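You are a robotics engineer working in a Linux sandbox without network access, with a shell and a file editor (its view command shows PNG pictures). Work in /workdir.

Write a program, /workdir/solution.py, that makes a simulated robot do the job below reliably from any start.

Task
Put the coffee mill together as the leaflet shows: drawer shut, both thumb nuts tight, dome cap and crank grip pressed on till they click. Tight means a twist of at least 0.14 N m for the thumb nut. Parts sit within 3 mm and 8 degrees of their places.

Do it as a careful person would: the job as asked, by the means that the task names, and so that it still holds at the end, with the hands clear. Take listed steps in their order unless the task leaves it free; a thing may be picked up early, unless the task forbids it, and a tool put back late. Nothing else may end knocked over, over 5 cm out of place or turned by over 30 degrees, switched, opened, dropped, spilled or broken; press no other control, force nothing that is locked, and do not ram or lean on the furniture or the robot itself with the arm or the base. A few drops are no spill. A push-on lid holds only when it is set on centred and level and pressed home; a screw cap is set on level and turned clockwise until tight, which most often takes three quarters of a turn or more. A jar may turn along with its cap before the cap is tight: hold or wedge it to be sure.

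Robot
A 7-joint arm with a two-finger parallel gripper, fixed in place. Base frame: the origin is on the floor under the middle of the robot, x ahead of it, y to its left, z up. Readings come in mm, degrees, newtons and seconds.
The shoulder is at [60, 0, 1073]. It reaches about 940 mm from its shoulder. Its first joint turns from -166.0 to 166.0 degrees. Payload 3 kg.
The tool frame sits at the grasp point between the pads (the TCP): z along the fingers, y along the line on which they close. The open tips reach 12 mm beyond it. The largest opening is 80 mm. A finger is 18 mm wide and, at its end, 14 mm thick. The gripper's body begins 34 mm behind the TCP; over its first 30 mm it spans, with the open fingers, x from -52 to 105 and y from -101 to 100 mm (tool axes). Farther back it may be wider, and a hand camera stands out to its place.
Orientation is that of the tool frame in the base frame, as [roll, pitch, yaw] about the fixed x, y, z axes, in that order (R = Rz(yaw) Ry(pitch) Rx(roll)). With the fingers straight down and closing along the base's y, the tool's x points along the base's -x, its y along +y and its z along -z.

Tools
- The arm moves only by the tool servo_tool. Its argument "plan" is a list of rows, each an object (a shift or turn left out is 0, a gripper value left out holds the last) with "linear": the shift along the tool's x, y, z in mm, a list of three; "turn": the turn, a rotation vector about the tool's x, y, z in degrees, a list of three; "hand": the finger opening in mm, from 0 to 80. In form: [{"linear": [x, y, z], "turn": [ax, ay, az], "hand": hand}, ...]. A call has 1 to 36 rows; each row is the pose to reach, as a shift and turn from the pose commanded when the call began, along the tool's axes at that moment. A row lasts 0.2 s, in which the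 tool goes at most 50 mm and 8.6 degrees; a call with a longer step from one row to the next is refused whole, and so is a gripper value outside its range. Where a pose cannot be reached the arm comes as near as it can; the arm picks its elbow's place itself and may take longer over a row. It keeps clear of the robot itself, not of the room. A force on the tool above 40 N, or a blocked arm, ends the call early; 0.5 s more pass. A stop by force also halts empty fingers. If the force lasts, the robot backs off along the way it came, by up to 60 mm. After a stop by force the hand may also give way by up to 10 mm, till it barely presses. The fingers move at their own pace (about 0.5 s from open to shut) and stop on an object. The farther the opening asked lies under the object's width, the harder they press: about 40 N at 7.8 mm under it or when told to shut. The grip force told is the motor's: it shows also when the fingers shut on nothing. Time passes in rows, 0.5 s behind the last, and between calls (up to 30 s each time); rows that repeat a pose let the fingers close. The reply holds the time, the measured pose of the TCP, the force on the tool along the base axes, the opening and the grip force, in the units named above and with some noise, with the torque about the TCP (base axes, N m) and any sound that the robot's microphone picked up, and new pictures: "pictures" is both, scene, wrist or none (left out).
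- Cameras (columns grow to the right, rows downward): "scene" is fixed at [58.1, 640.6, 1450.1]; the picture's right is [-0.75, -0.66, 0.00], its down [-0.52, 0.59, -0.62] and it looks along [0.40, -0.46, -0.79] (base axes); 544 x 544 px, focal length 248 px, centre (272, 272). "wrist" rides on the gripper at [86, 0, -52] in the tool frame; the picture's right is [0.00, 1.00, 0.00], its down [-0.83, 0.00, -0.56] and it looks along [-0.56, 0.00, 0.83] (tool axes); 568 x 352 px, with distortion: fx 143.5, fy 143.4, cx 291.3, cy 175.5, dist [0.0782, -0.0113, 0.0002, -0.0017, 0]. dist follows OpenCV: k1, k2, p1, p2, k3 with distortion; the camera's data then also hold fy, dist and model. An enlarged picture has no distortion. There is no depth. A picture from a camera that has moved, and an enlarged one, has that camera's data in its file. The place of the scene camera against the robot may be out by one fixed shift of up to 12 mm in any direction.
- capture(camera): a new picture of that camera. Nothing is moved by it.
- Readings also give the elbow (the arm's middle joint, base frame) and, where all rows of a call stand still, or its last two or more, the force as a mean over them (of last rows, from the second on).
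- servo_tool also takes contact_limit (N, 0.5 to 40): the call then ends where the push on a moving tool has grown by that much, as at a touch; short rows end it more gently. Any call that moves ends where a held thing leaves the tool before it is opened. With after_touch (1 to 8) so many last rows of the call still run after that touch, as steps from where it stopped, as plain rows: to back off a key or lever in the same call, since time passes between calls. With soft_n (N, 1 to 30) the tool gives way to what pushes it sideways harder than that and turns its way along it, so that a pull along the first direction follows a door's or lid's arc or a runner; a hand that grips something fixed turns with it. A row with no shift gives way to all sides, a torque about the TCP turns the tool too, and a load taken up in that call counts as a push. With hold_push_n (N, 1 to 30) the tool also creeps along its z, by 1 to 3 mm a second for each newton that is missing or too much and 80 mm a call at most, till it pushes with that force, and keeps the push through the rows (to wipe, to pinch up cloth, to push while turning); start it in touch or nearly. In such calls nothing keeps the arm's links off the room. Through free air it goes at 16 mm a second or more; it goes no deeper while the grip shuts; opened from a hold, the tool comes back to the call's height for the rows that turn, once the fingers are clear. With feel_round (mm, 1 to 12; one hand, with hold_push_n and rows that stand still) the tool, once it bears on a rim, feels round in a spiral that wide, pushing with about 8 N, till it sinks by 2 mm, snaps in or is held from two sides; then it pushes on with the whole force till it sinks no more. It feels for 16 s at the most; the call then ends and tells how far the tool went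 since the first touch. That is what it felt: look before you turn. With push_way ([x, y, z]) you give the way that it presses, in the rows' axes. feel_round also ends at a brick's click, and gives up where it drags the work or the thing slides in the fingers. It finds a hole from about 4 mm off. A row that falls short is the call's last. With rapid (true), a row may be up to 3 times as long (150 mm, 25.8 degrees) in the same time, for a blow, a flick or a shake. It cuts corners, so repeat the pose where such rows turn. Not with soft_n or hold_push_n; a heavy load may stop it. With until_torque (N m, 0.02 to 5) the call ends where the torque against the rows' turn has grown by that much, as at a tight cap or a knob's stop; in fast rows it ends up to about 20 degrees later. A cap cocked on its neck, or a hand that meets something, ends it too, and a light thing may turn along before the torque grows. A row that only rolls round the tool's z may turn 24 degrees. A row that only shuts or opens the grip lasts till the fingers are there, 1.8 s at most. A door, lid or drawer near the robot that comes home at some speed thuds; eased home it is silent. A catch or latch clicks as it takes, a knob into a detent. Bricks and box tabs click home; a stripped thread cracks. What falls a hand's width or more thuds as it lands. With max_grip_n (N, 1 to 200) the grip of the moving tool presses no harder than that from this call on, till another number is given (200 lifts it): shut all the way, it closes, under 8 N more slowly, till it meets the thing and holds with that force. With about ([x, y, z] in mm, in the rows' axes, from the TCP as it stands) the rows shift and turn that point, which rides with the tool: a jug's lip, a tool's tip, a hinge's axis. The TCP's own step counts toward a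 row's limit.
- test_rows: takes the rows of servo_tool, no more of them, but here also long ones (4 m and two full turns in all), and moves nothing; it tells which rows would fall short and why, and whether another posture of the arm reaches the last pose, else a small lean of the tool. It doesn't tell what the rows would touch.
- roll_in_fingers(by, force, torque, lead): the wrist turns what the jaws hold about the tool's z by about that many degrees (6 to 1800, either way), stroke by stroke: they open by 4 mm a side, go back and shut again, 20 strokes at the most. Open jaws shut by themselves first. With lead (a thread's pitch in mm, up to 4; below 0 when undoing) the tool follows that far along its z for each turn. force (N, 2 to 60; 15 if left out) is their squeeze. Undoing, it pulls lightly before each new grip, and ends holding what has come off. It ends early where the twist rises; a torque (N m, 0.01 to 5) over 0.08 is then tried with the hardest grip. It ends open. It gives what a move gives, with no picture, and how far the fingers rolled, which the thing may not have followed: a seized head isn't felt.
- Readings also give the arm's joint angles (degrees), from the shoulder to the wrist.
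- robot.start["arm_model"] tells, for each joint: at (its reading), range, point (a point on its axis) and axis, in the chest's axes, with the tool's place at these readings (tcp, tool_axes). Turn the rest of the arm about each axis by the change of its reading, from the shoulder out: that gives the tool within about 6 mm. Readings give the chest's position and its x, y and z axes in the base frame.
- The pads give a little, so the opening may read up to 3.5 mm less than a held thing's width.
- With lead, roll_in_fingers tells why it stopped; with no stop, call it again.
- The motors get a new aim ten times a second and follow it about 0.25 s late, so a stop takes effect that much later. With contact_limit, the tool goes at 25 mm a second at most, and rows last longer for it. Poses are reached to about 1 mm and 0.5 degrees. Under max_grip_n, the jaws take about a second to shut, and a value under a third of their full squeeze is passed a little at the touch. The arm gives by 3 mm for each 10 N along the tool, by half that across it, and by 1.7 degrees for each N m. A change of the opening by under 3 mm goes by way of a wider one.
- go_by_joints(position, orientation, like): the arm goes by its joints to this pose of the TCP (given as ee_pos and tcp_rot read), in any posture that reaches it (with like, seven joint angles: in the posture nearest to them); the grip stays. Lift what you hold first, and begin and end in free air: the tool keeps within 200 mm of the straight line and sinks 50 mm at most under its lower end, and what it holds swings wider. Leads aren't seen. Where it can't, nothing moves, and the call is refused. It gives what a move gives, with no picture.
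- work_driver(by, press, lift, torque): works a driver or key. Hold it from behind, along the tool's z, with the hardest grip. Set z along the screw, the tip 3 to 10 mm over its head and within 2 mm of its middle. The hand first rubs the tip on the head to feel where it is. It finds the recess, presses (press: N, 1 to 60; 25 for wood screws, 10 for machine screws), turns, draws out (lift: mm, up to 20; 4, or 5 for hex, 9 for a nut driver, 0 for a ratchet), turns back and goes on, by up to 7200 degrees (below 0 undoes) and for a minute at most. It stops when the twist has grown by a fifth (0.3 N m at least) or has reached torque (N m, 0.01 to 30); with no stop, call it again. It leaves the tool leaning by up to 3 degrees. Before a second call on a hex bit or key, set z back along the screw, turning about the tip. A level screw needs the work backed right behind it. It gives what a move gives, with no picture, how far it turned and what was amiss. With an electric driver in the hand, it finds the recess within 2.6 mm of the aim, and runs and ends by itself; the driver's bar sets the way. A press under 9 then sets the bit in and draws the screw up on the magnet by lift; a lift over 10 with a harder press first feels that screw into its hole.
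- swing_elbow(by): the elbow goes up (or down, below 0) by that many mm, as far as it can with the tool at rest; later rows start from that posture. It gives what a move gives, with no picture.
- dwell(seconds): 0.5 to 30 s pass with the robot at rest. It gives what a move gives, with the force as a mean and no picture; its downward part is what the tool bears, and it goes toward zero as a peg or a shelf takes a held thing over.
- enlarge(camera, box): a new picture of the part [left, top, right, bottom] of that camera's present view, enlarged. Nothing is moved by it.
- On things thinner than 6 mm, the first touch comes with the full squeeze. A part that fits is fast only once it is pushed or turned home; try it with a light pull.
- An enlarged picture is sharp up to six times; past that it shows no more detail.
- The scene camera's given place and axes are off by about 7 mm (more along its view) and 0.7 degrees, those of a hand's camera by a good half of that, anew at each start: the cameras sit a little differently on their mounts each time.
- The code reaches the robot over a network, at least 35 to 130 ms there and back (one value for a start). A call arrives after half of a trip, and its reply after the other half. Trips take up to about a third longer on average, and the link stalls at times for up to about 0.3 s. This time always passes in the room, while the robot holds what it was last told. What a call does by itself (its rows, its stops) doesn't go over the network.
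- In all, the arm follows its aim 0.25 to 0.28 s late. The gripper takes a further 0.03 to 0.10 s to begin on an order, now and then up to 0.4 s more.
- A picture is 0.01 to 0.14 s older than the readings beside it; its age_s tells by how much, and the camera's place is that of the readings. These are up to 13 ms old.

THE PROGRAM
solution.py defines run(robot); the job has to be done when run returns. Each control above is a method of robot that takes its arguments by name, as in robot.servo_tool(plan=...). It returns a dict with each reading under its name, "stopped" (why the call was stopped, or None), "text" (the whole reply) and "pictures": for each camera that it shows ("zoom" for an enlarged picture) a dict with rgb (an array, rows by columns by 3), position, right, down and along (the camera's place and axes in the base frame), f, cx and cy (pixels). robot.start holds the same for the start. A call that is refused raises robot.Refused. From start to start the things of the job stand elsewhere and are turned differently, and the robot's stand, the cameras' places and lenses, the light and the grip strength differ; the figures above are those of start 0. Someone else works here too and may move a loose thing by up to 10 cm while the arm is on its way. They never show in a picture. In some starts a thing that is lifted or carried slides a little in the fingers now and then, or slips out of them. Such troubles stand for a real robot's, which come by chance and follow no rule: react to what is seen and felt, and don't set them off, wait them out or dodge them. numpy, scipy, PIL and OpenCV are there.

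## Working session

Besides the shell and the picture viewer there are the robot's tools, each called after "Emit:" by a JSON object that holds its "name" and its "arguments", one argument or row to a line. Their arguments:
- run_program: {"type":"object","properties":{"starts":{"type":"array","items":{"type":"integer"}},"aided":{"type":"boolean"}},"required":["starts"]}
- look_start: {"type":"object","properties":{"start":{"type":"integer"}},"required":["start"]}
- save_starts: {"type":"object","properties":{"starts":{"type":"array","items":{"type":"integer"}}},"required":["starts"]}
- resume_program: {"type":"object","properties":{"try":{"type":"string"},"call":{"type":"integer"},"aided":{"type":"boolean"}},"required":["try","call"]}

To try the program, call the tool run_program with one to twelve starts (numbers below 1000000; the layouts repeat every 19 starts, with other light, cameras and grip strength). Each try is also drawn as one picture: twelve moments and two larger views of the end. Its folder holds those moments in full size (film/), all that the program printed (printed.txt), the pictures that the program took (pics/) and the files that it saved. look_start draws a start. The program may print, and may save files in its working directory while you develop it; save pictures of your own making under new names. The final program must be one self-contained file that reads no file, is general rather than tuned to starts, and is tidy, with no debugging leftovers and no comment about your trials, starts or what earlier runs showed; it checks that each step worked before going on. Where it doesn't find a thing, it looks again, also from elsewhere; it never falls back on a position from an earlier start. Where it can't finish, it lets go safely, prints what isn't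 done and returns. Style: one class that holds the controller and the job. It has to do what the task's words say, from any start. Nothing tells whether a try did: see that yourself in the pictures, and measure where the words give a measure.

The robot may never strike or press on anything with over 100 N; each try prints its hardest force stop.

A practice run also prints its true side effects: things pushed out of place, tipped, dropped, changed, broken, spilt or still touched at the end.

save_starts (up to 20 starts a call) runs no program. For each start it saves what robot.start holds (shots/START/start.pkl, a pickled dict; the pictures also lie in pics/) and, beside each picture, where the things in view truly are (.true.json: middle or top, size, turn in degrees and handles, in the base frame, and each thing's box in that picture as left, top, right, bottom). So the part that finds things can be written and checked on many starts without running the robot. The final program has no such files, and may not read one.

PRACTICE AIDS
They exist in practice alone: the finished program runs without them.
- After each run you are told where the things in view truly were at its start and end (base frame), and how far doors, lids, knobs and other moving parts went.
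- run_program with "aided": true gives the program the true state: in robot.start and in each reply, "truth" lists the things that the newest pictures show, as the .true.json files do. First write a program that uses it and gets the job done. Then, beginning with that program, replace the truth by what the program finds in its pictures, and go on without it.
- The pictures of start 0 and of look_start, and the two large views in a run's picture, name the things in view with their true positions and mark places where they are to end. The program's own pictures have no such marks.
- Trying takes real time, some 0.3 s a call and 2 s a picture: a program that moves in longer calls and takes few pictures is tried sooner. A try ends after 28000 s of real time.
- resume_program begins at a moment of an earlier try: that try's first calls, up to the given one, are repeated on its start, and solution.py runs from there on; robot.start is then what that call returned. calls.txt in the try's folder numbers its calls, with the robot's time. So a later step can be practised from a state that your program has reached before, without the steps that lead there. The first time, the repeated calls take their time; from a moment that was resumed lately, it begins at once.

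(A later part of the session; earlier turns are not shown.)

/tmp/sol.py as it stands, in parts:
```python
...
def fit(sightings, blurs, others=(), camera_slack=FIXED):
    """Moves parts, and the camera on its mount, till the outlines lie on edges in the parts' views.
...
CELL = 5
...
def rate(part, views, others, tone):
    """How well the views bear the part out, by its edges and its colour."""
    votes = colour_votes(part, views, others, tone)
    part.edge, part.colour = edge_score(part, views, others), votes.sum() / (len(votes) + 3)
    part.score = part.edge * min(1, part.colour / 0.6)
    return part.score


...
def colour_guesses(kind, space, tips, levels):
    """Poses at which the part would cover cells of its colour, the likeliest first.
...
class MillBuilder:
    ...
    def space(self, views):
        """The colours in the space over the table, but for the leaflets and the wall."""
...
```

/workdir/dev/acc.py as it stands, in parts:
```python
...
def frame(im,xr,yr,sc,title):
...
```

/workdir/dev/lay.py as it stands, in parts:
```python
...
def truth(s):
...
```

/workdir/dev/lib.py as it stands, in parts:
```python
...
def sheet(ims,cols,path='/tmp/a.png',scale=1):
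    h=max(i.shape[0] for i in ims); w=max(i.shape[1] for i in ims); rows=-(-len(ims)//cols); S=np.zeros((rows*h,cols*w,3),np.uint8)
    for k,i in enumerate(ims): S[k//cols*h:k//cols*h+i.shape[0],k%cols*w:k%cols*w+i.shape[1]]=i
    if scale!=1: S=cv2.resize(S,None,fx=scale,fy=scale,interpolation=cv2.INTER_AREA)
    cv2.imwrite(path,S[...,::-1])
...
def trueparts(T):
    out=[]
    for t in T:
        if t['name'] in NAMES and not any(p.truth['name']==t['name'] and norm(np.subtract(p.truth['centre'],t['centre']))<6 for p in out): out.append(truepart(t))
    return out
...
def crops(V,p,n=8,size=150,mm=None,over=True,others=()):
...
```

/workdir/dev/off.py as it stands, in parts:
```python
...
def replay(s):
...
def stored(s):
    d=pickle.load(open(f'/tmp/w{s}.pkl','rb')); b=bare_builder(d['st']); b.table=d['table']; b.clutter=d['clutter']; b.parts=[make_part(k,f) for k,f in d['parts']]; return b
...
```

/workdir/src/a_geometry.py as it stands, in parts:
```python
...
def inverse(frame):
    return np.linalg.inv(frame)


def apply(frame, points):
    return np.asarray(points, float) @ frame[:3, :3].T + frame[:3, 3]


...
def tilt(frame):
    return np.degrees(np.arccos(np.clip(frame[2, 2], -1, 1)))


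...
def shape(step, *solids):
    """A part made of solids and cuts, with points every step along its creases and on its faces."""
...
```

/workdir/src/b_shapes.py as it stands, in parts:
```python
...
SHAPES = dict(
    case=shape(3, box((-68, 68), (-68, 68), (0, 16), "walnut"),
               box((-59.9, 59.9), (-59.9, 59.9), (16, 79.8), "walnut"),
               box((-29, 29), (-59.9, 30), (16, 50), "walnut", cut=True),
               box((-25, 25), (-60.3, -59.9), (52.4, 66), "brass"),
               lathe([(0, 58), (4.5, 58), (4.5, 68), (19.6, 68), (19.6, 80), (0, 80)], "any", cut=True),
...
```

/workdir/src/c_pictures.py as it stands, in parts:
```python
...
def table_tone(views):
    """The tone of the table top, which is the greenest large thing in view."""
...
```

```bash
cd /workdir && cat src/m1_motion.py src/m2_seeing.py
```

```text
# ---------------------------------------------------------------- the controller and the job

USUAL_TABLE_HEIGHT = 740

# Places to look from: along the table, in from its front edge, over it, and the hand's heading and lean.
STATIONS = [(330, 170, 250, 0, 0), (250, 260, 230, 90, -10), (150, 280, 230, 180, -10), (-150, 280, 230, 180, -10),
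            (-40, 240, 220, 90, 0), (-260, 160, 250, 0, -10), (-200, 250, 230, -90, 0), (20, 250, 240, -90, -10),
            (40, 170, 250, 0, 10)]


def require(condition, trouble):
    if not condition:
        raise RuntimeError(trouble)


def name_of(kind):
    return NAMES.get(kind, kind)


class MillBuilder:
    """Finds the parts with the hand camera and fits them in the leaflet's order."""

    def __init__(self, robot):
        self.robot = robot
        self.reading = robot.dwell(seconds=0.5)
        self.shoulder = np.add(robot.start["chest position"], robot.start["arm_model"]["point"][0])
        self.lens = make_view(robot.capture(camera="wrist")["pictures"]["wrist"])
        self.reading_bias = np.zeros(3)
        self.mount = inverse(self.tool) @ self.lens.told
        self.mount_error = np.eye(4)
        self.table = self.tone = None
        self.clutter = np.zeros((0, 3))
        self.parts = []
        self.held = self.in_hand = None
        self.sounds = ""

    # ------------------------------------------------------------ moving

    @property
    def tool(self):
        turn = Rotation.from_euler("xyz", self.reading["tcp_rot"], degrees=True).as_rotvec(degrees=True)
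        return pose(self.reading["ee_pos"] + self.reading_bias, turn)

    def act(self, control, **arguments):
        self.reading = getattr(self.robot, control)(**arguments)
        self.sounds += str(self.reading.get("heard", ""))
        if self.held and self.reading["opening"] < 0.5 * HOLDS[self.held.kind][0]:
            self.lose_hold()
        return self.reading

    def lose_hold(self):
        part, self.held = self.held, None
        self.forget(part)
        raise RuntimeError(f"the {name_of(part.kind)} left the fingers")

    def rows(self, path):
        origin = inverse(self.tool)
        return [dict(linear=(origin @ tool)[:3, 3].tolist(), turn=turn_between(np.eye(4), origin @ tool).tolist())
                for tool in path]

    def wrist_twist(self, tool):
        """How far the last joint is from the middle of its range."""
        return wrap(heading_and_swing(tool)[0] - bearing(tool[:3, 3] - self.shoulder) - 45)

    def line(self, start, end, step=40, turn_step=7.5):
        """Tool poses on a straight line, turning the way round that the wrist allows."""
        first, last = [np.r_[tool[:3, 3], heading_and_swing(tool)[1][:2],
                             self.wrist_twist(tool) + bearing(tool[:3, 3] - self.shoulder) + 45]
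                       for tool in (start, end)]
        count = int(max(norm((last - first)[:3]) / step, norm((last - first)[3:]) / turn_step)) + 1
        return [pose(row[:3], (0, 0, row[5])) @ pose(turn=(*row[3:5], 0)) @ DOWN
                for row in np.linspace(first, last, count + 1)[1:]]

    def follow(self, path, **options):
        """Runs along tool poses and comes to rest; tells whether nothing stopped the tool."""
        for first in range(0, len(path), 34):
            rows = self.rows(path[first:first + 34])
            if self.act("servo_tool", plan=rows + rows[-1:] * 2, **options)["stopped"]:
                return False
            require(norm(self.tool[:3, 3] - path[first + len(rows) - 1][:3, 3]) < 9
                    and norm(turn_between(self.tool, path[first + len(rows) - 1])) < 3, "the arm fell short")
        return True

    def move(self, goal, step=40, turn_step=7.5):
        require(self.follow(self.line(self.tool, goal, step, turn_step)), "the hand met something on its way")

    def feel(self, goal, force, step=2):
        """Moves slowly and stops at a touch; tells whether the way was free."""
        return self.follow(self.line(self.tool, goal, step), contact_limit=force)

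    def settle(self, goal):
        """Moves to a pose in free air and takes out the arm's small error."""
        for _ in range(4):
            if norm(self.tool[:3, 3] - goal[:3, 3]) < 0.2 and norm(turn_between(self.tool, goal)) < 0.2:
                break
            self.move(goal, 10, 4)

    def travel(self, goal):
        for waypoint in self.route(self.tool, goal):
            if norm(waypoint - self.tool) > 0.3 or norm(turn_between(self.tool, waypoint)) > 1:
                self.move(waypoint, 30 if self.held else 40)

    def set_fingers(self, opening, force=200):
        self.act("servo_tool", plan=[dict(hand=float(min(opening, 80)))] * 4, max_grip_n=force)

    def station(self, along, depth, height, heading, lean):
        """A tool pose over the table, drawn in toward the shoulder where it is out of reach."""
        table = self.table
        along += apply(inverse(table.frame), self.shoulder)[0]
        reach = apply(table.frame, (along, table.low[1] + depth, height)) - self.shoulder
        reach[:2] *= min(1, 740 / norm(reach[:2]))
        tool = hand_pose(self.shoulder + reach, bearing(reach) + heading, lean)
        return moved(tool, max(0, cloud_of(self.parts)[:, 2].max(initial=0) + 50 - tool[2, 3]) * UP)

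    def unwind(self):
        """Brings the elbow back over the line from shoulder to hand."""
        home = self.station(0, 130, 320, 0, 0)
        self.travel(home)
        self.act("go_by_joints", position=home[:3, 3].tolist(),
                 orientation=Rotation.from_matrix(home[:3, :3]).as_euler("xyz", degrees=True).tolist(),
                 like=[float(bearing(home[:3, 3] - self.shoulder)), -10, 0, 130, 0, 55, 0])

    # ------------------------------------------------------------ seeing

    def zoom(self, centre, height):
        """An enlarged view of the part of the hand camera's picture round a pixel."""
        half = self.lens.size * np.clip(height / self.lens.size[1], 1 / 6, 1) / 2
        centre = np.clip(centre, half, self.lens.size - half)
        window = np.rint(np.r_[centre - half, centre + half]).astype(int).tolist()
        view = make_view(self.robot.enlarge(camera="wrist", box=window)["pictures"]["zoom"])
        view.frame = view.told @ self.mount_error
        self.reading_bias = (view.told @ inverse(self.mount))[:3, 3] - self.reading["ee_pos"]
        half_open = pose((0, self.reading["opening"] / 2, 0))
        view.cover = [make_part("finger", self.tool @ pose(turn=(0, 0, side)) @ half_open) for side in (0, 180)]
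        return view

    def lens_pixels(self, points):
        self.lens.frame = self.tool @ self.mount @ self.mount_error
        return project(self.lens, points)

    def look_at(self, points):
        """A view that takes in the points as closely as it can."""
        pixels = np.clip(self.lens_pixels(points), 0, self.lens.size)
        share = (np.ptp(pixels, axis=0) + 22) / self.lens.size
        return self.zoom((pixels.min(0) + pixels.max(0)) / 2, share.max() * self.lens.size[1])

    def look_round(self):
        """Views of all of the table that lies near the camera."""
        points = apply(self.table.frame, lattice(*map(steps, self.table.low, self.table.high, (30, 30)), [0]))
        pixels = self.lens_pixels(points[norm(points - (self.tool @ self.mount)[:3, 3], axis=1) < 520])
        tile = self.lens.size / 3
        return [self.zoom(centre, tile[1] + 3) for centre in lattice((0.5, 1.5, 2.5), (0.5, 1.5)) * tile
                if (np.abs(pixels - centre) < tile / 2).all(1).sum() > 6]

    def locate_table(self):
        """Finds the table in the scene picture, or else with the hand camera as the wrist turns."""
        views = [make_view(self.robot.capture(camera="scene")["pictures"]["scene"])]
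        self.table = find_table(views, table_tone(views), USUAL_TABLE_HEIGHT)
        if not self.table:
            views, place = [], self.tool[:3, 3]
            for heading in (-90, 0, 90):
                self.move(hand_pose(place, bearing(place - self.shoulder) + heading, 10))
                views.append(self.zoom(self.lens.size / 2, self.lens.size[1]))
            self.table = find_table(views, table_tone(views), USUAL_TABLE_HEIGHT)
        require(self.table, "the table is not to be seen")

    def first_survey(self):
        """Looks the table over, and learns from the finger pads and the large parts how the camera sits."""
        views, equations, offsets = [], [np.c_[np.zeros((3, 3)), 0.5 * np.eye(3)]], [np.zeros(3)]
        for index, station in enumerate(STATIONS):
            self.move(self.station(*station))
            views += self.look_round()
            if index == 1:
                self.set_fingers(0)
                pad_view = self.zoom(self.lens_pixels(self.tool[:3, 3]), 90)
                self.set_fingers(80)
            equations.append(np.c_[self.tool[:3, :3], np.eye(3)])
            offsets.append((self.tool @ self.mount)[:3, 3] - self.reading["ee_pos"])
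        self.mount[:3, 3] = np.linalg.lstsq(np.vstack(equations), np.concatenate(offsets), rcond=None)[0][:3]
        self.calibrate(views, pad_view)
        self.take_stock(views)

    def calibrate(self, views, pad_view):
        tool, span, pad_view.cover = pad_view.told @ inverse(self.mount), np.arange(-14, 15), []
        pads = make_part("pads", tool, (3, 3, 3, 0.01, 0.01, 0.01))
        for _ in range(2):
            slide(pads, [pad_view], [], lattice(span, span, span))
            span = span / 4
        fit([(pads, [pad_view])], (1, 0.6, 0.3))
        for view in views + [pad_view]:
            view.frame = view.told @ inverse(self.mount) @ inverse(pads.frame) @ pad_view.told
        self.tone = table_tone(views)
        self.table = find_table(views, self.tone, USUAL_TABLE_HEIGHT) or self.table
        space = self.space(views)
        large = [make_part(kind, frame, (8, 8, 5, 0.02, 0.02, 8)) for kind in ("case", "hopper", "block")
                 for frame in colour_guesses(kind, space, [np.eye(4)], [0])[:1]]
        anchor = (make_part("pads", tool, (0.3, 0.3, 0.3, 0.01, 0.01, 0.01)), [pad_view])
        slack = (3, 3, 3, 0.6, 0.6, 0.6)
        fit([anchor] + [(part, views) for part in large], (6, 5, 4, 3, 2, 1.4, 1, 0.6), large, slack)
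        large = [best_turned(part, views, [other for other in large if other is not part], self.tone) for part in large]
        large = [part for part in large if part.score > LIKELY]
        require(large, "the mill's parts are not to be seen")
        fit([anchor] + [(part, views) for part in large], (0.6, 0.4, 0.3), large, slack)
        self.mount_error = inverse(pad_view.told) @ pad_view.frame
        self.table = find_table(views, self.tone, np.median([part.frame[2, 3] for part in large])) or self.table

    def space(self, views):
        """The colours in the space over the table, but for the leaflets and the wall."""
        table = self.table
        space = colour_space(views, self.tone, table.frame, (*table.low, 0), (*table.high, 135))
        heights = clutter_heights(views, self.tone, table, [])[1]
        leaflets = ndimage.binary_opening(heights[:, -1] > 280, np.ones(40))[:, None] & (heights > 40)
        leaflets[:, :-110 // CELL] = False
        for shares in space.shares.values():
            shares[leaflets] = shares[:, -2:] = 0
        return space

    def part(self, kind, fitted=False):
        return next((part for part in self.parts if part.kind == kind and bool(part.step) == fitted), None)

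    def others(self, *parts):
        return [other for other in self.parts if not any(other is part for part in (self.held, *parts))]

    def forget(self, part):
        self.parts = [other for other in self.parts if other is not part]

    def missing(self):
        kinds = list(KIT)
        for part in self.parts:
            kinds.remove(part.kind)
        return kinds

    def take_stock(self, views):
        """Checks the known parts against views of the whole table, and searches these for the rest."""
        self.tone = table_tone(views)
        space, case = self.space(views), self.part("case")
        if case and not self.track_mill(views):
            found = search("case", space, views, [], self.tone)
            require(found and found.score > LIKELY, "the case is not to be seen")
            self.shift_mill(found.frame @ inverse(case.frame))
        for part in self.others(case):
            if not part.step and not (track(part, views, self.parts)
                                      and rate(part, views, self.others(part), self.tone) > SURE):
                self.forget(part)
        for kind in self.missing():
            part = search(kind, space, views, self.parts, self.tone)
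            if part and part.score > LIKELY:
                self.parts.append(part)
        cells, heights = clutter_heights(views, self.tone, self.table, self.parts)
        lows = ndimage.minimum_filter(heights, 3)
        self.clutter = thin(np.concatenate([(cells + np.maximum(heights - drop, lows)[..., None] * UP)[heights > 0]
                                            for drop in range(0, 300, 10)]), 10)

    def survey(self, kinds):
        """Looks the table over, each time from other places, till these kinds of part are found."""
        views = []
        for shift in ((0, 0, 0, 0, 0), (60, -50, -40, 20, 0), (-70, 20, -20, -20, -5)):
            self.set_fingers(80)
            for station in np.add(STATIONS, shift):
                self.travel(self.station(*station))
                views += self.look_round()
            self.take_stock(views[-70:])
            if all(self.part(kind) for kind in kinds):
                return
        raise LookupError(f"the {name_of(next(kind for kind in kinds if not self.part(kind)))} is not to be found")

    def shift_mill(self, change):
        for part in self.parts:
            if part.step or part.kind == "case":
                part.frame = change @ part.frame

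    def track_mill(self, views=None):
        """Follows the case with all that is fitted to it; tells whether it is about where it was."""
        mark = self.part("hopper", fitted=True) or self.part("case")
        seen = make_part(mark.kind, mark.frame, (5, 5, 0.1, 0.02, 0.02, 6))
        if not track(seen, views or [self.look_at(cloud_of([mark]))], self.others(mark) + self.load()):
            return False
        seen.frame[2, 3] = mark.frame[2, 3]
        self.shift_mill(seen.frame @ inverse(mark.frame))
        return True

    def load(self):
        """What the fingers hold, at its present place, as a list."""
        return [make_part(self.held.kind, self.tool @ self.in_hand)] if self.held else []

    def check_hold(self):
        """Measures how the held part sits between the fingers."""
        view = self.look_at(cloud_of(self.load()))
        for thing in [view, *view.cover]:
            thing.frame = inverse(self.tool) @ thing.frame
        kept = make_part(self.held.kind, self.in_hand, (0.7, 0.7, 0.15, 1, 2, 2))
        fit([(kept, [view])], (0.8, 0.5, 0.3, 0.2))
        kept.score = edge_score(kept, [view], [])
        self.in_hand = kept.frame
        return kept
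```

```bash
cd /workdir && cat src/m3_planning.py; cat dev/lib.py dev/off.py dev/build.py dev/h_survey.py
```

```text
    # ------------------------------------------------------------ planning

    def wrist(self, tool):
        flange = apply(tool, (0, 0, -207))
        outward = flange - self.shoulder
        return flange - 88 * unit(outward - outward @ tool[:3, 2] * tool[:3, 2])

    def strain(self, tool):
        """How awkward a pose is for the arm; infinite if it is out of reach."""
        swing = heading_and_swing(tool)[1]
        across = unit(np.cross(UP, tool[:3, 3] - self.shoulder))
        twist = abs(self.wrist_twist(tool)) + 40 * abs(tool[:3, 2] @ across)
        stretch = norm(self.wrist(tool) - self.shoulder)
        if twist > 155 or not 230 < stretch < ARM_LENGTH:
            return np.inf
        return norm(swing) / 12 + max(0, twist - 115) / 20 + max(0, stretch - 670) / 12

    def gaps(self, tool, opening, obstacles):
        """The room to spare between each piece of the hand and forearm and the obstacles, table and wall."""
        middles, halves, margins = hand_boxes(opening)
        corners = apply(inverse(self.table.frame) @ tool, middles[:, None] + CORNERS * halves[:, None])
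        heights = corners[..., 2].min(1) - np.r_[0, 0, margins[2:]]
        obstacles = obstacles[obstacles[:, 2] > self.table.frame[2, 3] + min(heights[:2].min() - 0.3, heights[2:].min() - 10)]
        local = apply(inverse(tool), obstacles)
        local = local[(np.abs(local[:, :2] - (23, -11)) < (110, 145)).all(1)]
        gaps = np.minimum(box_distances(local, middles, halves), self.table.high[1] - 10 - corners[..., 1].max(1)) - margins
        wrist = self.wrist(tool)
        forearm = wrist + np.outer((0, 70, 140), unit(self.shoulder + 150 * UP - wrist))
        return np.r_[gaps[:2], np.minimum(gaps, heights)[2:], box_distances(obstacles[::3], forearm, 0) - ARM_RADIUS]

    def tightness(self, tool, opening, obstacles):
        """How cramped a pose is for the hand; infinite if it does not fit."""
        gaps = self.gaps(tool, opening, obstacles)
        return np.inf if gaps.min() < 0 else (np.maximum(0, 1 - gaps / 10) ** 2).sum() * 3

    def obstacles(self, parts):
        return np.r_[self.clutter, cloud_of(parts)]

    def route(self, start, goal):
        """Waypoints up, across and down to the goal, as low as leaves room for the hand and its load."""
        obstacles, table = self.obstacles(self.others()), self.table
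        obstacles = np.r_[obstacles, obstacles + 8 * UP]

        def drawn_in(tool, height, from_wall):
            spot = apply(inverse(table.frame), tool[:3, 3])
            reach = apply(table.frame, (spot[0], min(spot[1], table.high[1] - from_wall), height)) - self.shoulder
            reach[:2] *= min(1, 730 / norm(reach[:2])) if from_wall else 1
            return moved(tool, self.shoulder + reach - tool[:3, 3])

        def is_free(tool):
            return (norm(self.wrist(tool) - self.shoulder) < ARM_LENGTH
                    and self.gaps(tool, self.reading["opening"], obstacles).min() > 5
                    and (not self.held or gap_round(self.held.body, tool @ self.in_hand, obstacles) > 3))

        lowest = max(start[2, 3], goal[2, 3]) - table.frame[2, 3]
        for rise, from_wall in product(range(0, 260, 25), (0, 170, 240)):
            height = max(lowest, 0 if self.held else 170) + rise
            way = [drawn_in(start, height, 0), drawn_in(start, height, from_wall),
                   drawn_in(goal, height, from_wall), drawn_in(goal, height, 0)]
            if all(is_free(tool) for ends in zip(way, way[1:]) for tool in self.line(*ends, 12, 6)):
                return way + [goal]
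        raise RuntimeError("no free way leads there")

    def seats(self, step, case):
        """The poses in which a part sits as the leaflet shows."""
        spacing = 15 if SHAPES[step.kind].round else 180 if step.kind == "hopper" else 360
        return [case @ step.seat @ pose(turn=(0, 0, spin)) for spin in range(0, 360, spacing)]

    def plan(self, part, seats, around_part, around_seat, entry=np.zeros(3)):
        """The easiest grasp from which the part can go to one of the seats, or None."""
        width, best = HOLDS[part.kind][0], Record(cost=np.inf)
        around_part = np.r_[around_part, cloud_of([part])]
        for strain, pick in sorted(((self.strain(tool), tool) for tool in grasps(part)), key=lambda pair: pair[0]):
            if strain + 2 >= best.cost:
                break
            cramp, opening = min((self.tightness(pick, width + spare, around_part) + (14 - spare) / 7, width + spare)
                                 for spare in (14, 7))
            places = [seat @ inverse(part.frame) @ pick for seat in seats] if strain + cramp < best.cost else []
            for place in places:
                cost = strain + cramp + self.strain(place) + abs(self.wrist_twist(place) - self.wrist_twist(pick)) / 200
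                if cost + 2 < best.cost and place[2, 2] < -0.55 and self.strain(moved(place, entry)) < np.inf:
                    cost += self.tightness(place, width + 8, around_seat)
                    if cost < best.cost and self.gaps(moved(place, entry), width + 8, around_seat).min() > 0:
                        best = Record(cost=cost, pick=pick, place=place, opening=opening,
                                      seat=place @ inverse(pick) @ part.frame)
        return best if best.cost < np.inf else None

    def plan_step(self, step, part, case, others):
        """Plans one step of the leaflet for a case at this pose, among these other parts."""
        obstacles, seats, entry = self.obstacles(others), self.seats(step, case), case[:3, :3] @ step.entry
        if step.kind == "drawer":
            if not self.drawer_way_free(case, self.obstacles([other for other in others if other.kind != "case"])):
                return None
            seats, entry = [seats[0] @ pose((0, -DRAWER_LEFT_OUT, 1))], entry * 0.8
        return self.plan(part, seats, obstacles, obstacles, entry)

    def drawer_way_free(self, case, obstacles):
        return box_distances(apply(inverse(case), obstacles), np.array([[0, -125, 60]]), np.array([34, 62, 45]))[0] > 0

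    def nut_stroke(self, step, case, obstacles):
        """The widest span of headings, from high to low, through which the hand can turn a seated nut."""
        spot = apply(case @ step.seat, (HOLDS["nut"][1][0] + tip_depth(0)) * UP)
        headings = bearing(case[:3, 3] - spot) + np.arange(45, -46, -5)
        tools = [hand_pose(spot, heading) for heading in headings]
        return headings[largest_patch(np.array([self.strain(tool) + self.tightness(tool, 30, obstacles) < np.inf
                                                for tool in tools]))]

    def site_cost(self, site, limit):
        """How hard the rest of the job would be with the case at this pose; infinite over the limit."""
        mill, loose, total = [make_part("case", site)], self.others(self.part("case")), 0
        for step in LEAFLET:
            part = next((part for part in loose if part.kind == step.kind), None)
            loose = [other for other in loose if other is not part]
            if part and tilt(part.frame) < 45:
                plan = self.plan_step(step, part, site, mill + loose)
                total += plan.cost if plan else np.inf if step.kind == "drawer" else 100
            if step.kind == "nut":
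                total += 200 / (1 + len(self.nut_stroke(step, site, self.obstacles(mill + loose))))
            if total >= limit:
                return np.inf
            mill.append(make_part(step.kind, site @ step.seat))
        return total

    def sites(self):
        """Poses to which the case can be moved low over the table, with the drawer's way free; handiest first."""
        case, table = self.part("case"), self.table
        floor = KDTree(self.obstacles(self.others(case))[:, :2])
        in_the_way = self.obstacles(self.others(case, self.part("drawer")))
        in_the_way = in_the_way[np.abs(in_the_way[:, 2] - table.frame[2, 3] - 60) < 45]
        rim = thin(case.body.creases[case.body.creases[:, 0, 2] < 1, 0], 8)
        spots = [moved(case.frame, shift) for shift in lattice(*[range(-200, 201, 20)] * 2, [0])]
        ranked = []
        for spot, turn in product([spot for spot in spots if floor.query(spot[:2, 3])[0] > 75], range(-170, 181, 10)):
            site = moved(spot, turn=(0, 0, turn))
            on_table = apply(inverse(table.frame) @ site, np.r_[rim, [[0, -130, 0]]])[:, :2]
            if (on_table > table.low + 25).all() and (on_table < table.high - 25).all():
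                room = floor.query(apply(site, rim)[:, :2])[0].min()
                effort = (norm(spot[:3, 3] - case.frame[:3, 3]) / 60 + abs(turn) / 120 - min(room, 60) / 15
                          + max(0, norm(site[:2, 3] - self.shoulder[:2]) - 660) / 20)
                ranked.append((effort, site, turn))
        for _, site, turn in sorted(ranked, key=lambda entry: entry[0]):
            way = [moved(case.frame, share * (site - case.frame)[:3, 3], share * turn * UP) for share in np.arange(1, 21) / 20]
            if (self.drawer_way_free(site, in_the_way)
                    and floor.query([apply(frame, rim)[:, :2] for frame in way])[0].min() > 6):
                yield site

    def plan_site(self):
        """A plan for moving the case to where the job is easiest, or None if it is best left in place."""
        case, best, tried = self.part("case"), None, []
        limit = self.site_cost(case.frame, np.inf) - 15
        obstacles = self.obstacles(self.others(case))
        for site in self.sites():
            if any(norm((site - other)[:3, 3]) < 45 and norm(turn_between(site, other)) < 25 for other in tried):
                continue
            tried.append(site)
            plan = self.plan(case, [site], obstacles, obstacles)
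            cost = self.site_cost(site, limit) if plan else np.inf
            if cost < limit:
                best, limit = plan, cost
            if len(tried) >= (8 if limit < 160 else 30):
                break
        return best

import glob,pickle,sys,json,time
sys.path.insert(0,'/workdir/dev')
import build; open("/tmp/sol.py","w").write(build.source()); exec(compile(build.source(),"/tmp/sol.py","exec"))
np.set_printoptions(precision=2,suppress=True,linewidth=200)
NAMES={'coffee mill case':'case','burr ring':'ring','mill spindle':'spindle','bean hopper':'hopper','spindle sleeve':'sleeve','setting wheel':'wheel','mill crank':'crank','mill drawer':'drawer','thumb nut':'nut','dome cap':'cap','crank grip':'grip','parts block':'block'}
def sheet(ims,cols,path='/tmp/a.png',scale=1):
    h=max(i.shape[0] for i in ims); w=max(i.shape[1] for i in ims); rows=-(-len(ims)//cols); S=np.zeros((rows*h,cols*w,3),np.uint8)
    for k,i in enumerate(ims): S[k//cols*h:k//cols*h+i.shape[0],k%cols*w:k%cols*w+i.shape[1]]=i
    if scale!=1: S=cv2.resize(S,None,fx=scale,fy=scale,interpolation=cv2.INTER_AREA)
    cv2.imwrite(path,S[...,::-1])
def toolof(r): return pose(r['ee_pos'],Rotation.from_euler('xyz',r['tcp_rot'],degrees=True).as_rotvec(degrees=True))
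def survey(s):
    D=pickle.load(open(sorted(glob.glob(f'/workdir/runs/*_start{s}/survey.pkl'))[-1],'rb')); V=[]
    for e in D['log']:
        v=make_view(e['pic']); v.rep=e['rep']; v.station=e['station']; v.opening=v.rep['opening']; V.append(v)
    return V,D['truth'],D['start']
def truepart(t):
    k=NAMES[t['name']]; T=pose(t['centre'][:2]+[t['foot_top_z'][0]],[0,0,t['yaw']])
    if k=='crank': T=T@pose((-37.5,0,0))
    p=make_part(k,T); p.truth=t; return p
def trueparts(T):
    out=[]
    for t in T:
        if t['name'] in NAMES and not any(p.truth['name']==t['name'] and norm(np.subtract(p.truth['centre'],t['centre']))<6 for p in out): out.append(truepart(t))
    return out
def draw(v,parts,sc=1,others=()):
    im=cv2.resize(v.rgb,None,fx=sc,fy=sc,interpolation=cv2.INTER_CUBIC)
    for p in parts:
        if not shows(v,middle_of(p),p.body.radius): continue
        for u in (project(v,edges_in_sight(v,p,others)[0])+.5)*sc-.5: cv2.circle(im,(int(u[0]*16),int(u[1]*16)),8,(255,0,255),-1,cv2.LINE_8,4)
    return im
def calibrated(s):
    V,T,st=survey(s); c,L=pickle.load(open('/workdir/dev/cal.pkl','rb'))[s]
    for v in V: v.frame=v.told@c
    return V,[make_part(k,f) for k,f in L],st
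def crops(V,p,n=8,size=150,mm=None,over=True,others=()):
    out=[]
    for v in V:
        u=project(v,middle_of(p))
        if shows(v,middle_of(p),0):
            h=(mm or 1.5*p.body.radius)*pixels_per_mm(v,middle_of(p)); k=size/2/h; M=np.array([[k,0,size/2-k*u[0]],[0,k,size/2-k*u[1]]]); im=cv2.warpAffine(v.rgb,M,(size,size),flags=cv2.INTER_CUBIC)
            if over:
                for q in project(v,edges_in_sight(v,p,others)[0])*k+M[:,2]:
                    if 0<=q.min() and q.max()<size-1: im[int(q[1]+.5),int(q[0]+.5)]=(255,0,255)
            out.append(im[::-1,::-1])
    return (out+[np.zeros((size,size,3),np.uint8)]*n)[:n]
def pixels_per_mm(view, point): return view.focal / max((point - view.frame[:3, 3]) @ view.frame[:3, 2], 1)
import sys; sys.path.insert(0,'/workdir/dev')
from lib import *
def bare_builder(st):
    b=MillBuilder.__new__(MillBuilder); b.reading=st; b.shoulder=np.array([60,0,1073.]); b.reading_bias=np.zeros(3); b.parts=[]; b.held=b.in_hand=None; b.clutter=np.zeros((0,3)); b.mount_error=np.eye(4); return b
def cover(v,mount):
    T=v.told@inverse(mount); v.cover=[make_part("finger",T@pose(turn=(0,0,k))@pose((0,v.rep['opening']/2,0))) for k in (0,180)]
def replay(s):
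    if s<10:
        V,P,st=calibrated(s); T=survey(s)[1]; b=bare_builder(st); W=V[2:]; b.mount=inverse(toolof(W[0].rep))@W[0].told
        for v in W: cover(v,b.mount)
        b.tone=table_tone(W); b.table=find_table(W,b.tone,np.median([p.frame[2,3] for p in P if p.kind in('case','hopper','block')]))
    else:
        D=pickle.load(open(sorted(glob.glob(f'/workdir/runs/*_start{s}/survey2.pkl'))[-1],'rb')); b=bare_builder(D['start']); b.mount=D['mount']; b.table=D['table']; V=[]; T=D['truth']
        for e in D['log']: v=make_view(e['pic']); v.rep=e['rep']; cover(v,b.mount); V.append(v)
        pad=[v for v in V if v.rep['opening']<5][0]; W=[v for v in V if v is not pad]; b.calibrate(W,pad)
    return b,W,T
def perr(f,P):
    def e(p):
        d=norm(middle_of(f)-(p.truth['centre'] if p.truth['tilt']>3 else middle_of(p))); a=turn_between(f.frame,p.frame)[2]
        return d+(abs(tilt(f.frame)-p.truth['tilt'])/3 if f.body.round else abs((a+90)%180-90) if f.kind in('hopper','block') else abs(a))
    return min([e(p) for p in P if p.kind==f.kind] or [999])
def stored(s):
    d=pickle.load(open(f'/tmp/w{s}.pkl','rb')); b=bare_builder(d['st']); b.table=d['table']; b.clutter=d['clutter']; b.parts=[make_part(k,f) for k,f in d['parts']]; return b
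if __name__=='__main__':
  for s in map(int,sys.argv[1:]):
    t0=time.time(); b,W,T=replay(s); t1=time.time(); b.take_stock(W); P=trueparts(T)
    print(s,b.table.frame[2,3].round(1),*[f'{p.kind[:3]} {p.score:.2f}{"" if perr(p,P)<3 else " WRONG%.0f"%perr(p,P)}'.replace('0.','.') for p in b.parts],'MISSING' if b.missing() else '',*b.missing(),round(t1-t0),round(time.time()-t1),flush=True)
    pickle.dump(dict(st={k:v for k,v in b.reading.items() if k!='pictures'},table=b.table,clutter=b.clutter,parts=[(p.kind,p.frame) for p in b.parts],truth=T),open(f'/tmp/w{s}.pkl','wb'))
import glob,sys
def source(): return ''.join(open(f).read() for f in sorted(glob.glob('/workdir/src/*.py')))
if __name__=='__main__':
    s=source()
    for h in sys.argv[1:]: s+='\n\n'+open(f'/workdir/dev/{h}.py').read()
    compile(s,'solution.py','exec'); open('/workdir/solution.py','w').write(s); print(len(s.splitlines()),'lines')
import pickle,time
def run(robot):
    log=[]; truth={}; en=robot.enlarge
    class R:
        def __getattr__(s,k): return getattr(robot,k)
        def enlarge(s,**kw):
            r=en(**kw); log.append(dict(pic=r['pictures']['zoom'],rep={k:v for k,v in b.reading.items() if k not in('pictures','truth')},station=0))
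            for t in r.get('truth') or []: truth[t['name'],tuple(t.get('centre',()))]=t
            return r
    b=MillBuilder(R()); b.locate_table(); tb=b.table
    b.calibrate=lambda *a:0; b.take_stock=lambda *a:0
    b.first_survey()
    pickle.dump(dict(log=log,truth=list(truth.values()),start=robot.start,mount=b.mount,table=tb),open('survey2.pkl','wb'))
    q=b.reading['joint angles']; b.unwind(); print(b.mount[:3,3].round(2),q,b.reading['joint angles'])
```

```bash
cd /workdir && ls /tmp/w*.pkl | wc -l; cat > dev/why.py <<'E'
import sys; sys.path.insert(0,'/workdir/dev')
from off import *
rows=[]
for a in sys.argv[2:]:
    s,k=a.split(':'); s=int(s)
    b,W,T=replay(s); P=trueparts(T); old=stored(s); tone=table_tone(W); space=b.space(W)
    t=[p for p in P if p.kind==k][0]; oth=[p for p in old.parts if p.kind not in('sleeve','cap')]
    f0=t.frame; fit([(t,W)],(1,.6,.4),oth); rate(t,W,oth,tone)
    G=colour_guesses(k,space,[np.eye(4)],{0,14,4,80}); d=[norm(g[:3,3]-t.frame[:3,3]) for g in G]
    print(s,k,'true',apply(inverse(b.table.frame),t.frame[:3,3]),t.truth['tilt'],'edge %.2f col %.2f'%(t.edge,t.colour),'moved',norm((t.frame-f0)[:3,3]).round(1),'rank',[(i,round(x)) for i,x in enumerate(d) if x<12][:4],len(G),b.table.low,b.table.high)
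    rows+=crops(W,t,10,120,over=False)
    for w in old.parts:
        if w.kind==k:
            rate(w,W,oth,tone); print('   wrong',apply(inverse(b.table.frame),w.frame[:3,3]),round(tilt(w.frame)),'edge %.2f col %.2f'%(w.edge,w.colour)); rows+=crops(W,w,10,120)
sheet(rows,10,sys.argv[1])
E
export OMP_NUM_THREADS=1 OPENBLAS_NUM_THREADS=1; python3 dev/why.py /tmp/a.png 10:sleeve 17:sleeve 9:sleeve 17:cap & python3 dev/why.py /tmp/b.png 2:cap 8:cap 13:cap 18:cap; wait
```

```text
19
2 cap true [100.45 437.5   -0.71] 0 edge 0.45 col 0.80 moved 0.5 rank [(115, 5), (123, 7)] 400 [-600.    352.14] [606.7  844.29]
   wrong [-436.43  629.27   22.9 ] 114 edge 0.28 col 0.92
8 cap true [-68.05 769.66  -0.31] 0 edge 0.50 col 0.85 moved 1.0 rank [(75, 4), (78, 6)] 400 [-600.    352.14] [458.21 844.29]
   wrong [ 32.81 720.9    3.04] 43 edge 0.30 col 0.79
13 cap true [-326.24  545.24   -0.04] 0 edge 0.50 col 0.76 moved 0.8 rank [(88, 3), (106, 5), (112, 8)] 400 [-600.    403.05] [407.29 895.2 ]
18 cap true [-144.39  535.97   -0.75] 0 edge 0.47 col 0.73 moved 0.7 rank [(62, 4), (65, 6)] 400 [-600.   400.3] [452.22 894.71]
10 sleeve true [-143.05  665.89   -0.1 ] 0 edge 0.66 col 0.42 moved 0.4 rank [(77, 5)] 400 [-600.    352.14] [555.79 844.29]
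   wrong [349.21 719.15   1.39] 43 edge 0.28 col 0.57
17 sleeve true [108.71 579.03  -0.03] 0 edge 0.57 col 0.46 moved 0.6 rank [(51, 1), (66, 4)] 400 [-600.    453.96] [509.12 946.11]
   wrong [315.98 817.54   1.1 ] 43 edge 0.29 col 0.64
9 sleeve true [-221.04  482.33    0.2 ] 0 edge 0.61 col 0.51 moved 1.3 rank [(64, 5), (73, 3)] 400 [-600.    449.72] [458.21 946.11]
   wrong [327.6  825.61   9.91] 42 edge 0.43 col 0.53
17 cap true [ 48.08 556.75  -0.2 ] 0 edge 0.42 col 0.67 moved 0.5 rank [(63, 3), (76, 9), (134, 9)] 400 [-600.    453.96] [509.12 946.11]
   wrong [108.58 578.7    0.07] 0 edge 0.36 col 0.86
```

View /tmp/a.png

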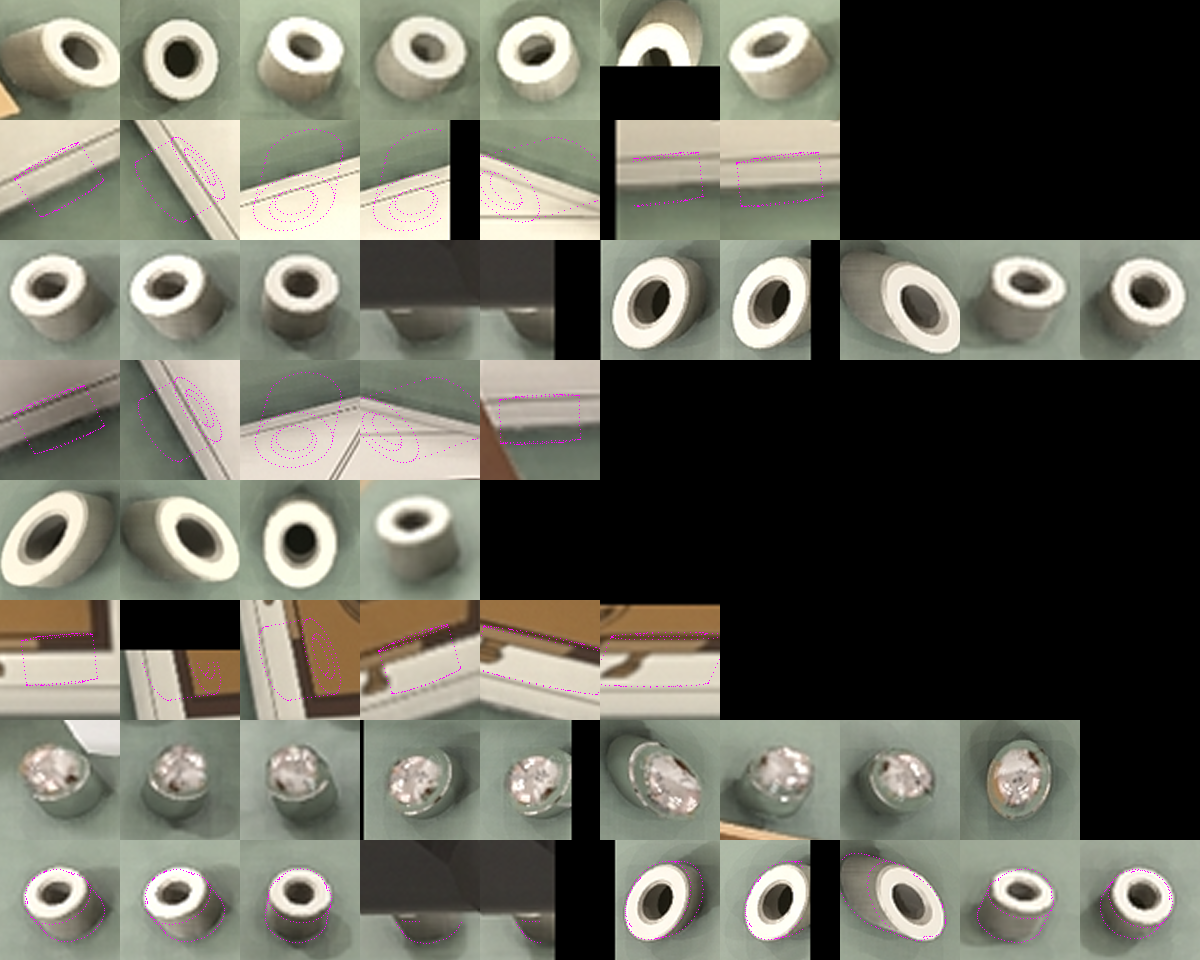

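View /tmp/b.png

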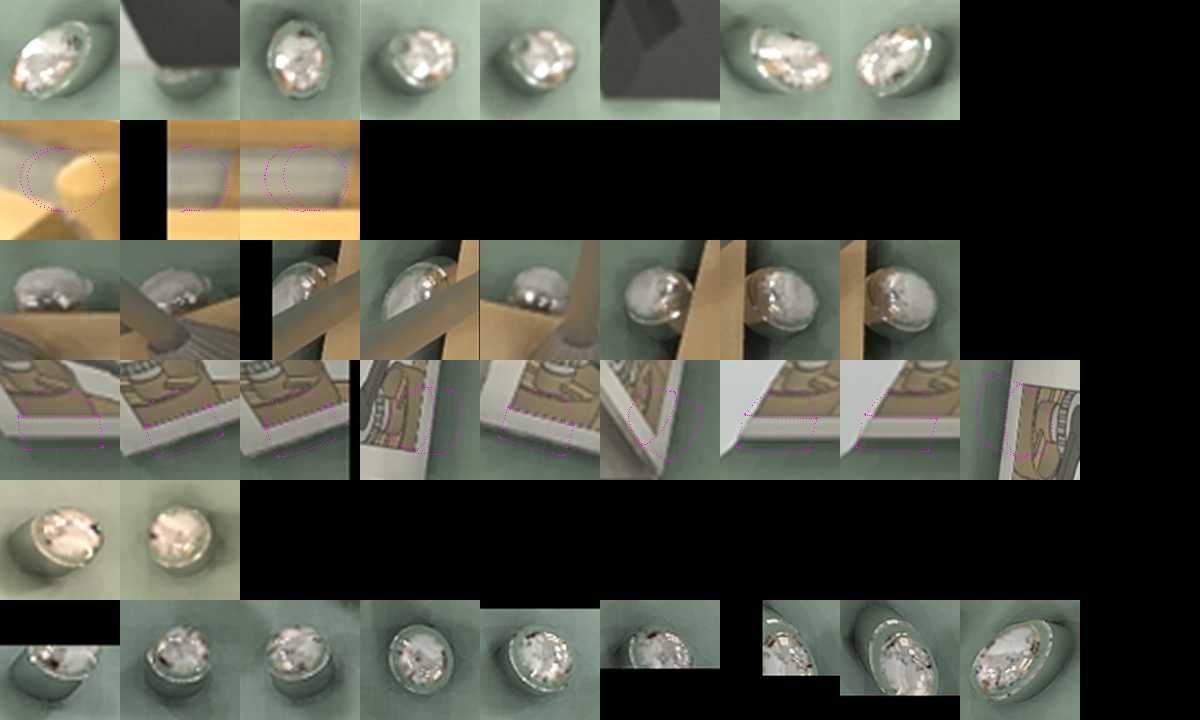

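```bash
cd /workdir && cat > dev/why2.py <<'E'
import sys; sys.path.insert(0,'/workdir/dev')
from off import *
rows=[]
for a in sys.argv[2:]:
    s,k=a.split(':'); s=int(s)
    b,W,T=replay(s); P=trueparts(T); tone=table_tone(W); space=b.space(W)
    t=[p for p in P if p.kind==k][0]
    G=colour_guesses(k,space,[np.eye(4)],{0})
    sh=space.shares[SHAPES[k].solids[0].colour][:,:,2]
    im=cv2.resize(np.dstack([np.uint8(sh.T*255)]*3),None,fx=3,fy=3,interpolation=cv2.INTER_NEAREST)
    for g in G[:25]:
        u=apply(inverse(space.frame),g[:3,3])[:2]/CELL*3; cv2.circle(im,(int(u[0]),int(u[1])),4,(255,0,0),1)
    u=apply(inverse(space.frame),t.frame[:3,3])[:2]/CELL*3; cv2.circle(im,(int(u[0]),int(u[1])),12,(0,255,0),1)
    rows.append(im)
sheet(rows,2,sys.argv[1])
E
export OMP_NUM_THREADS=1 OPENBLAS_NUM_THREADS=1; python3 dev/why2.py /tmp/a.png 10:sleeve 17:sleeve 9:sleeve 17:cap & python3 dev/why2.py /tmp/b.png 2:cap 8:cap 13:cap 18:cap; wait; python3 -c "
import cv2,numpy as np
a=cv2.imread('/tmp/a.png');b=cv2.imread('/tmp/b.png');w=min(a.shape[1],b.shape[1]);cv2.imwrite('/tmp/a.png',np.vstack([a[:,:w],b[:,:w]]))"
```

```text
(no output)
```

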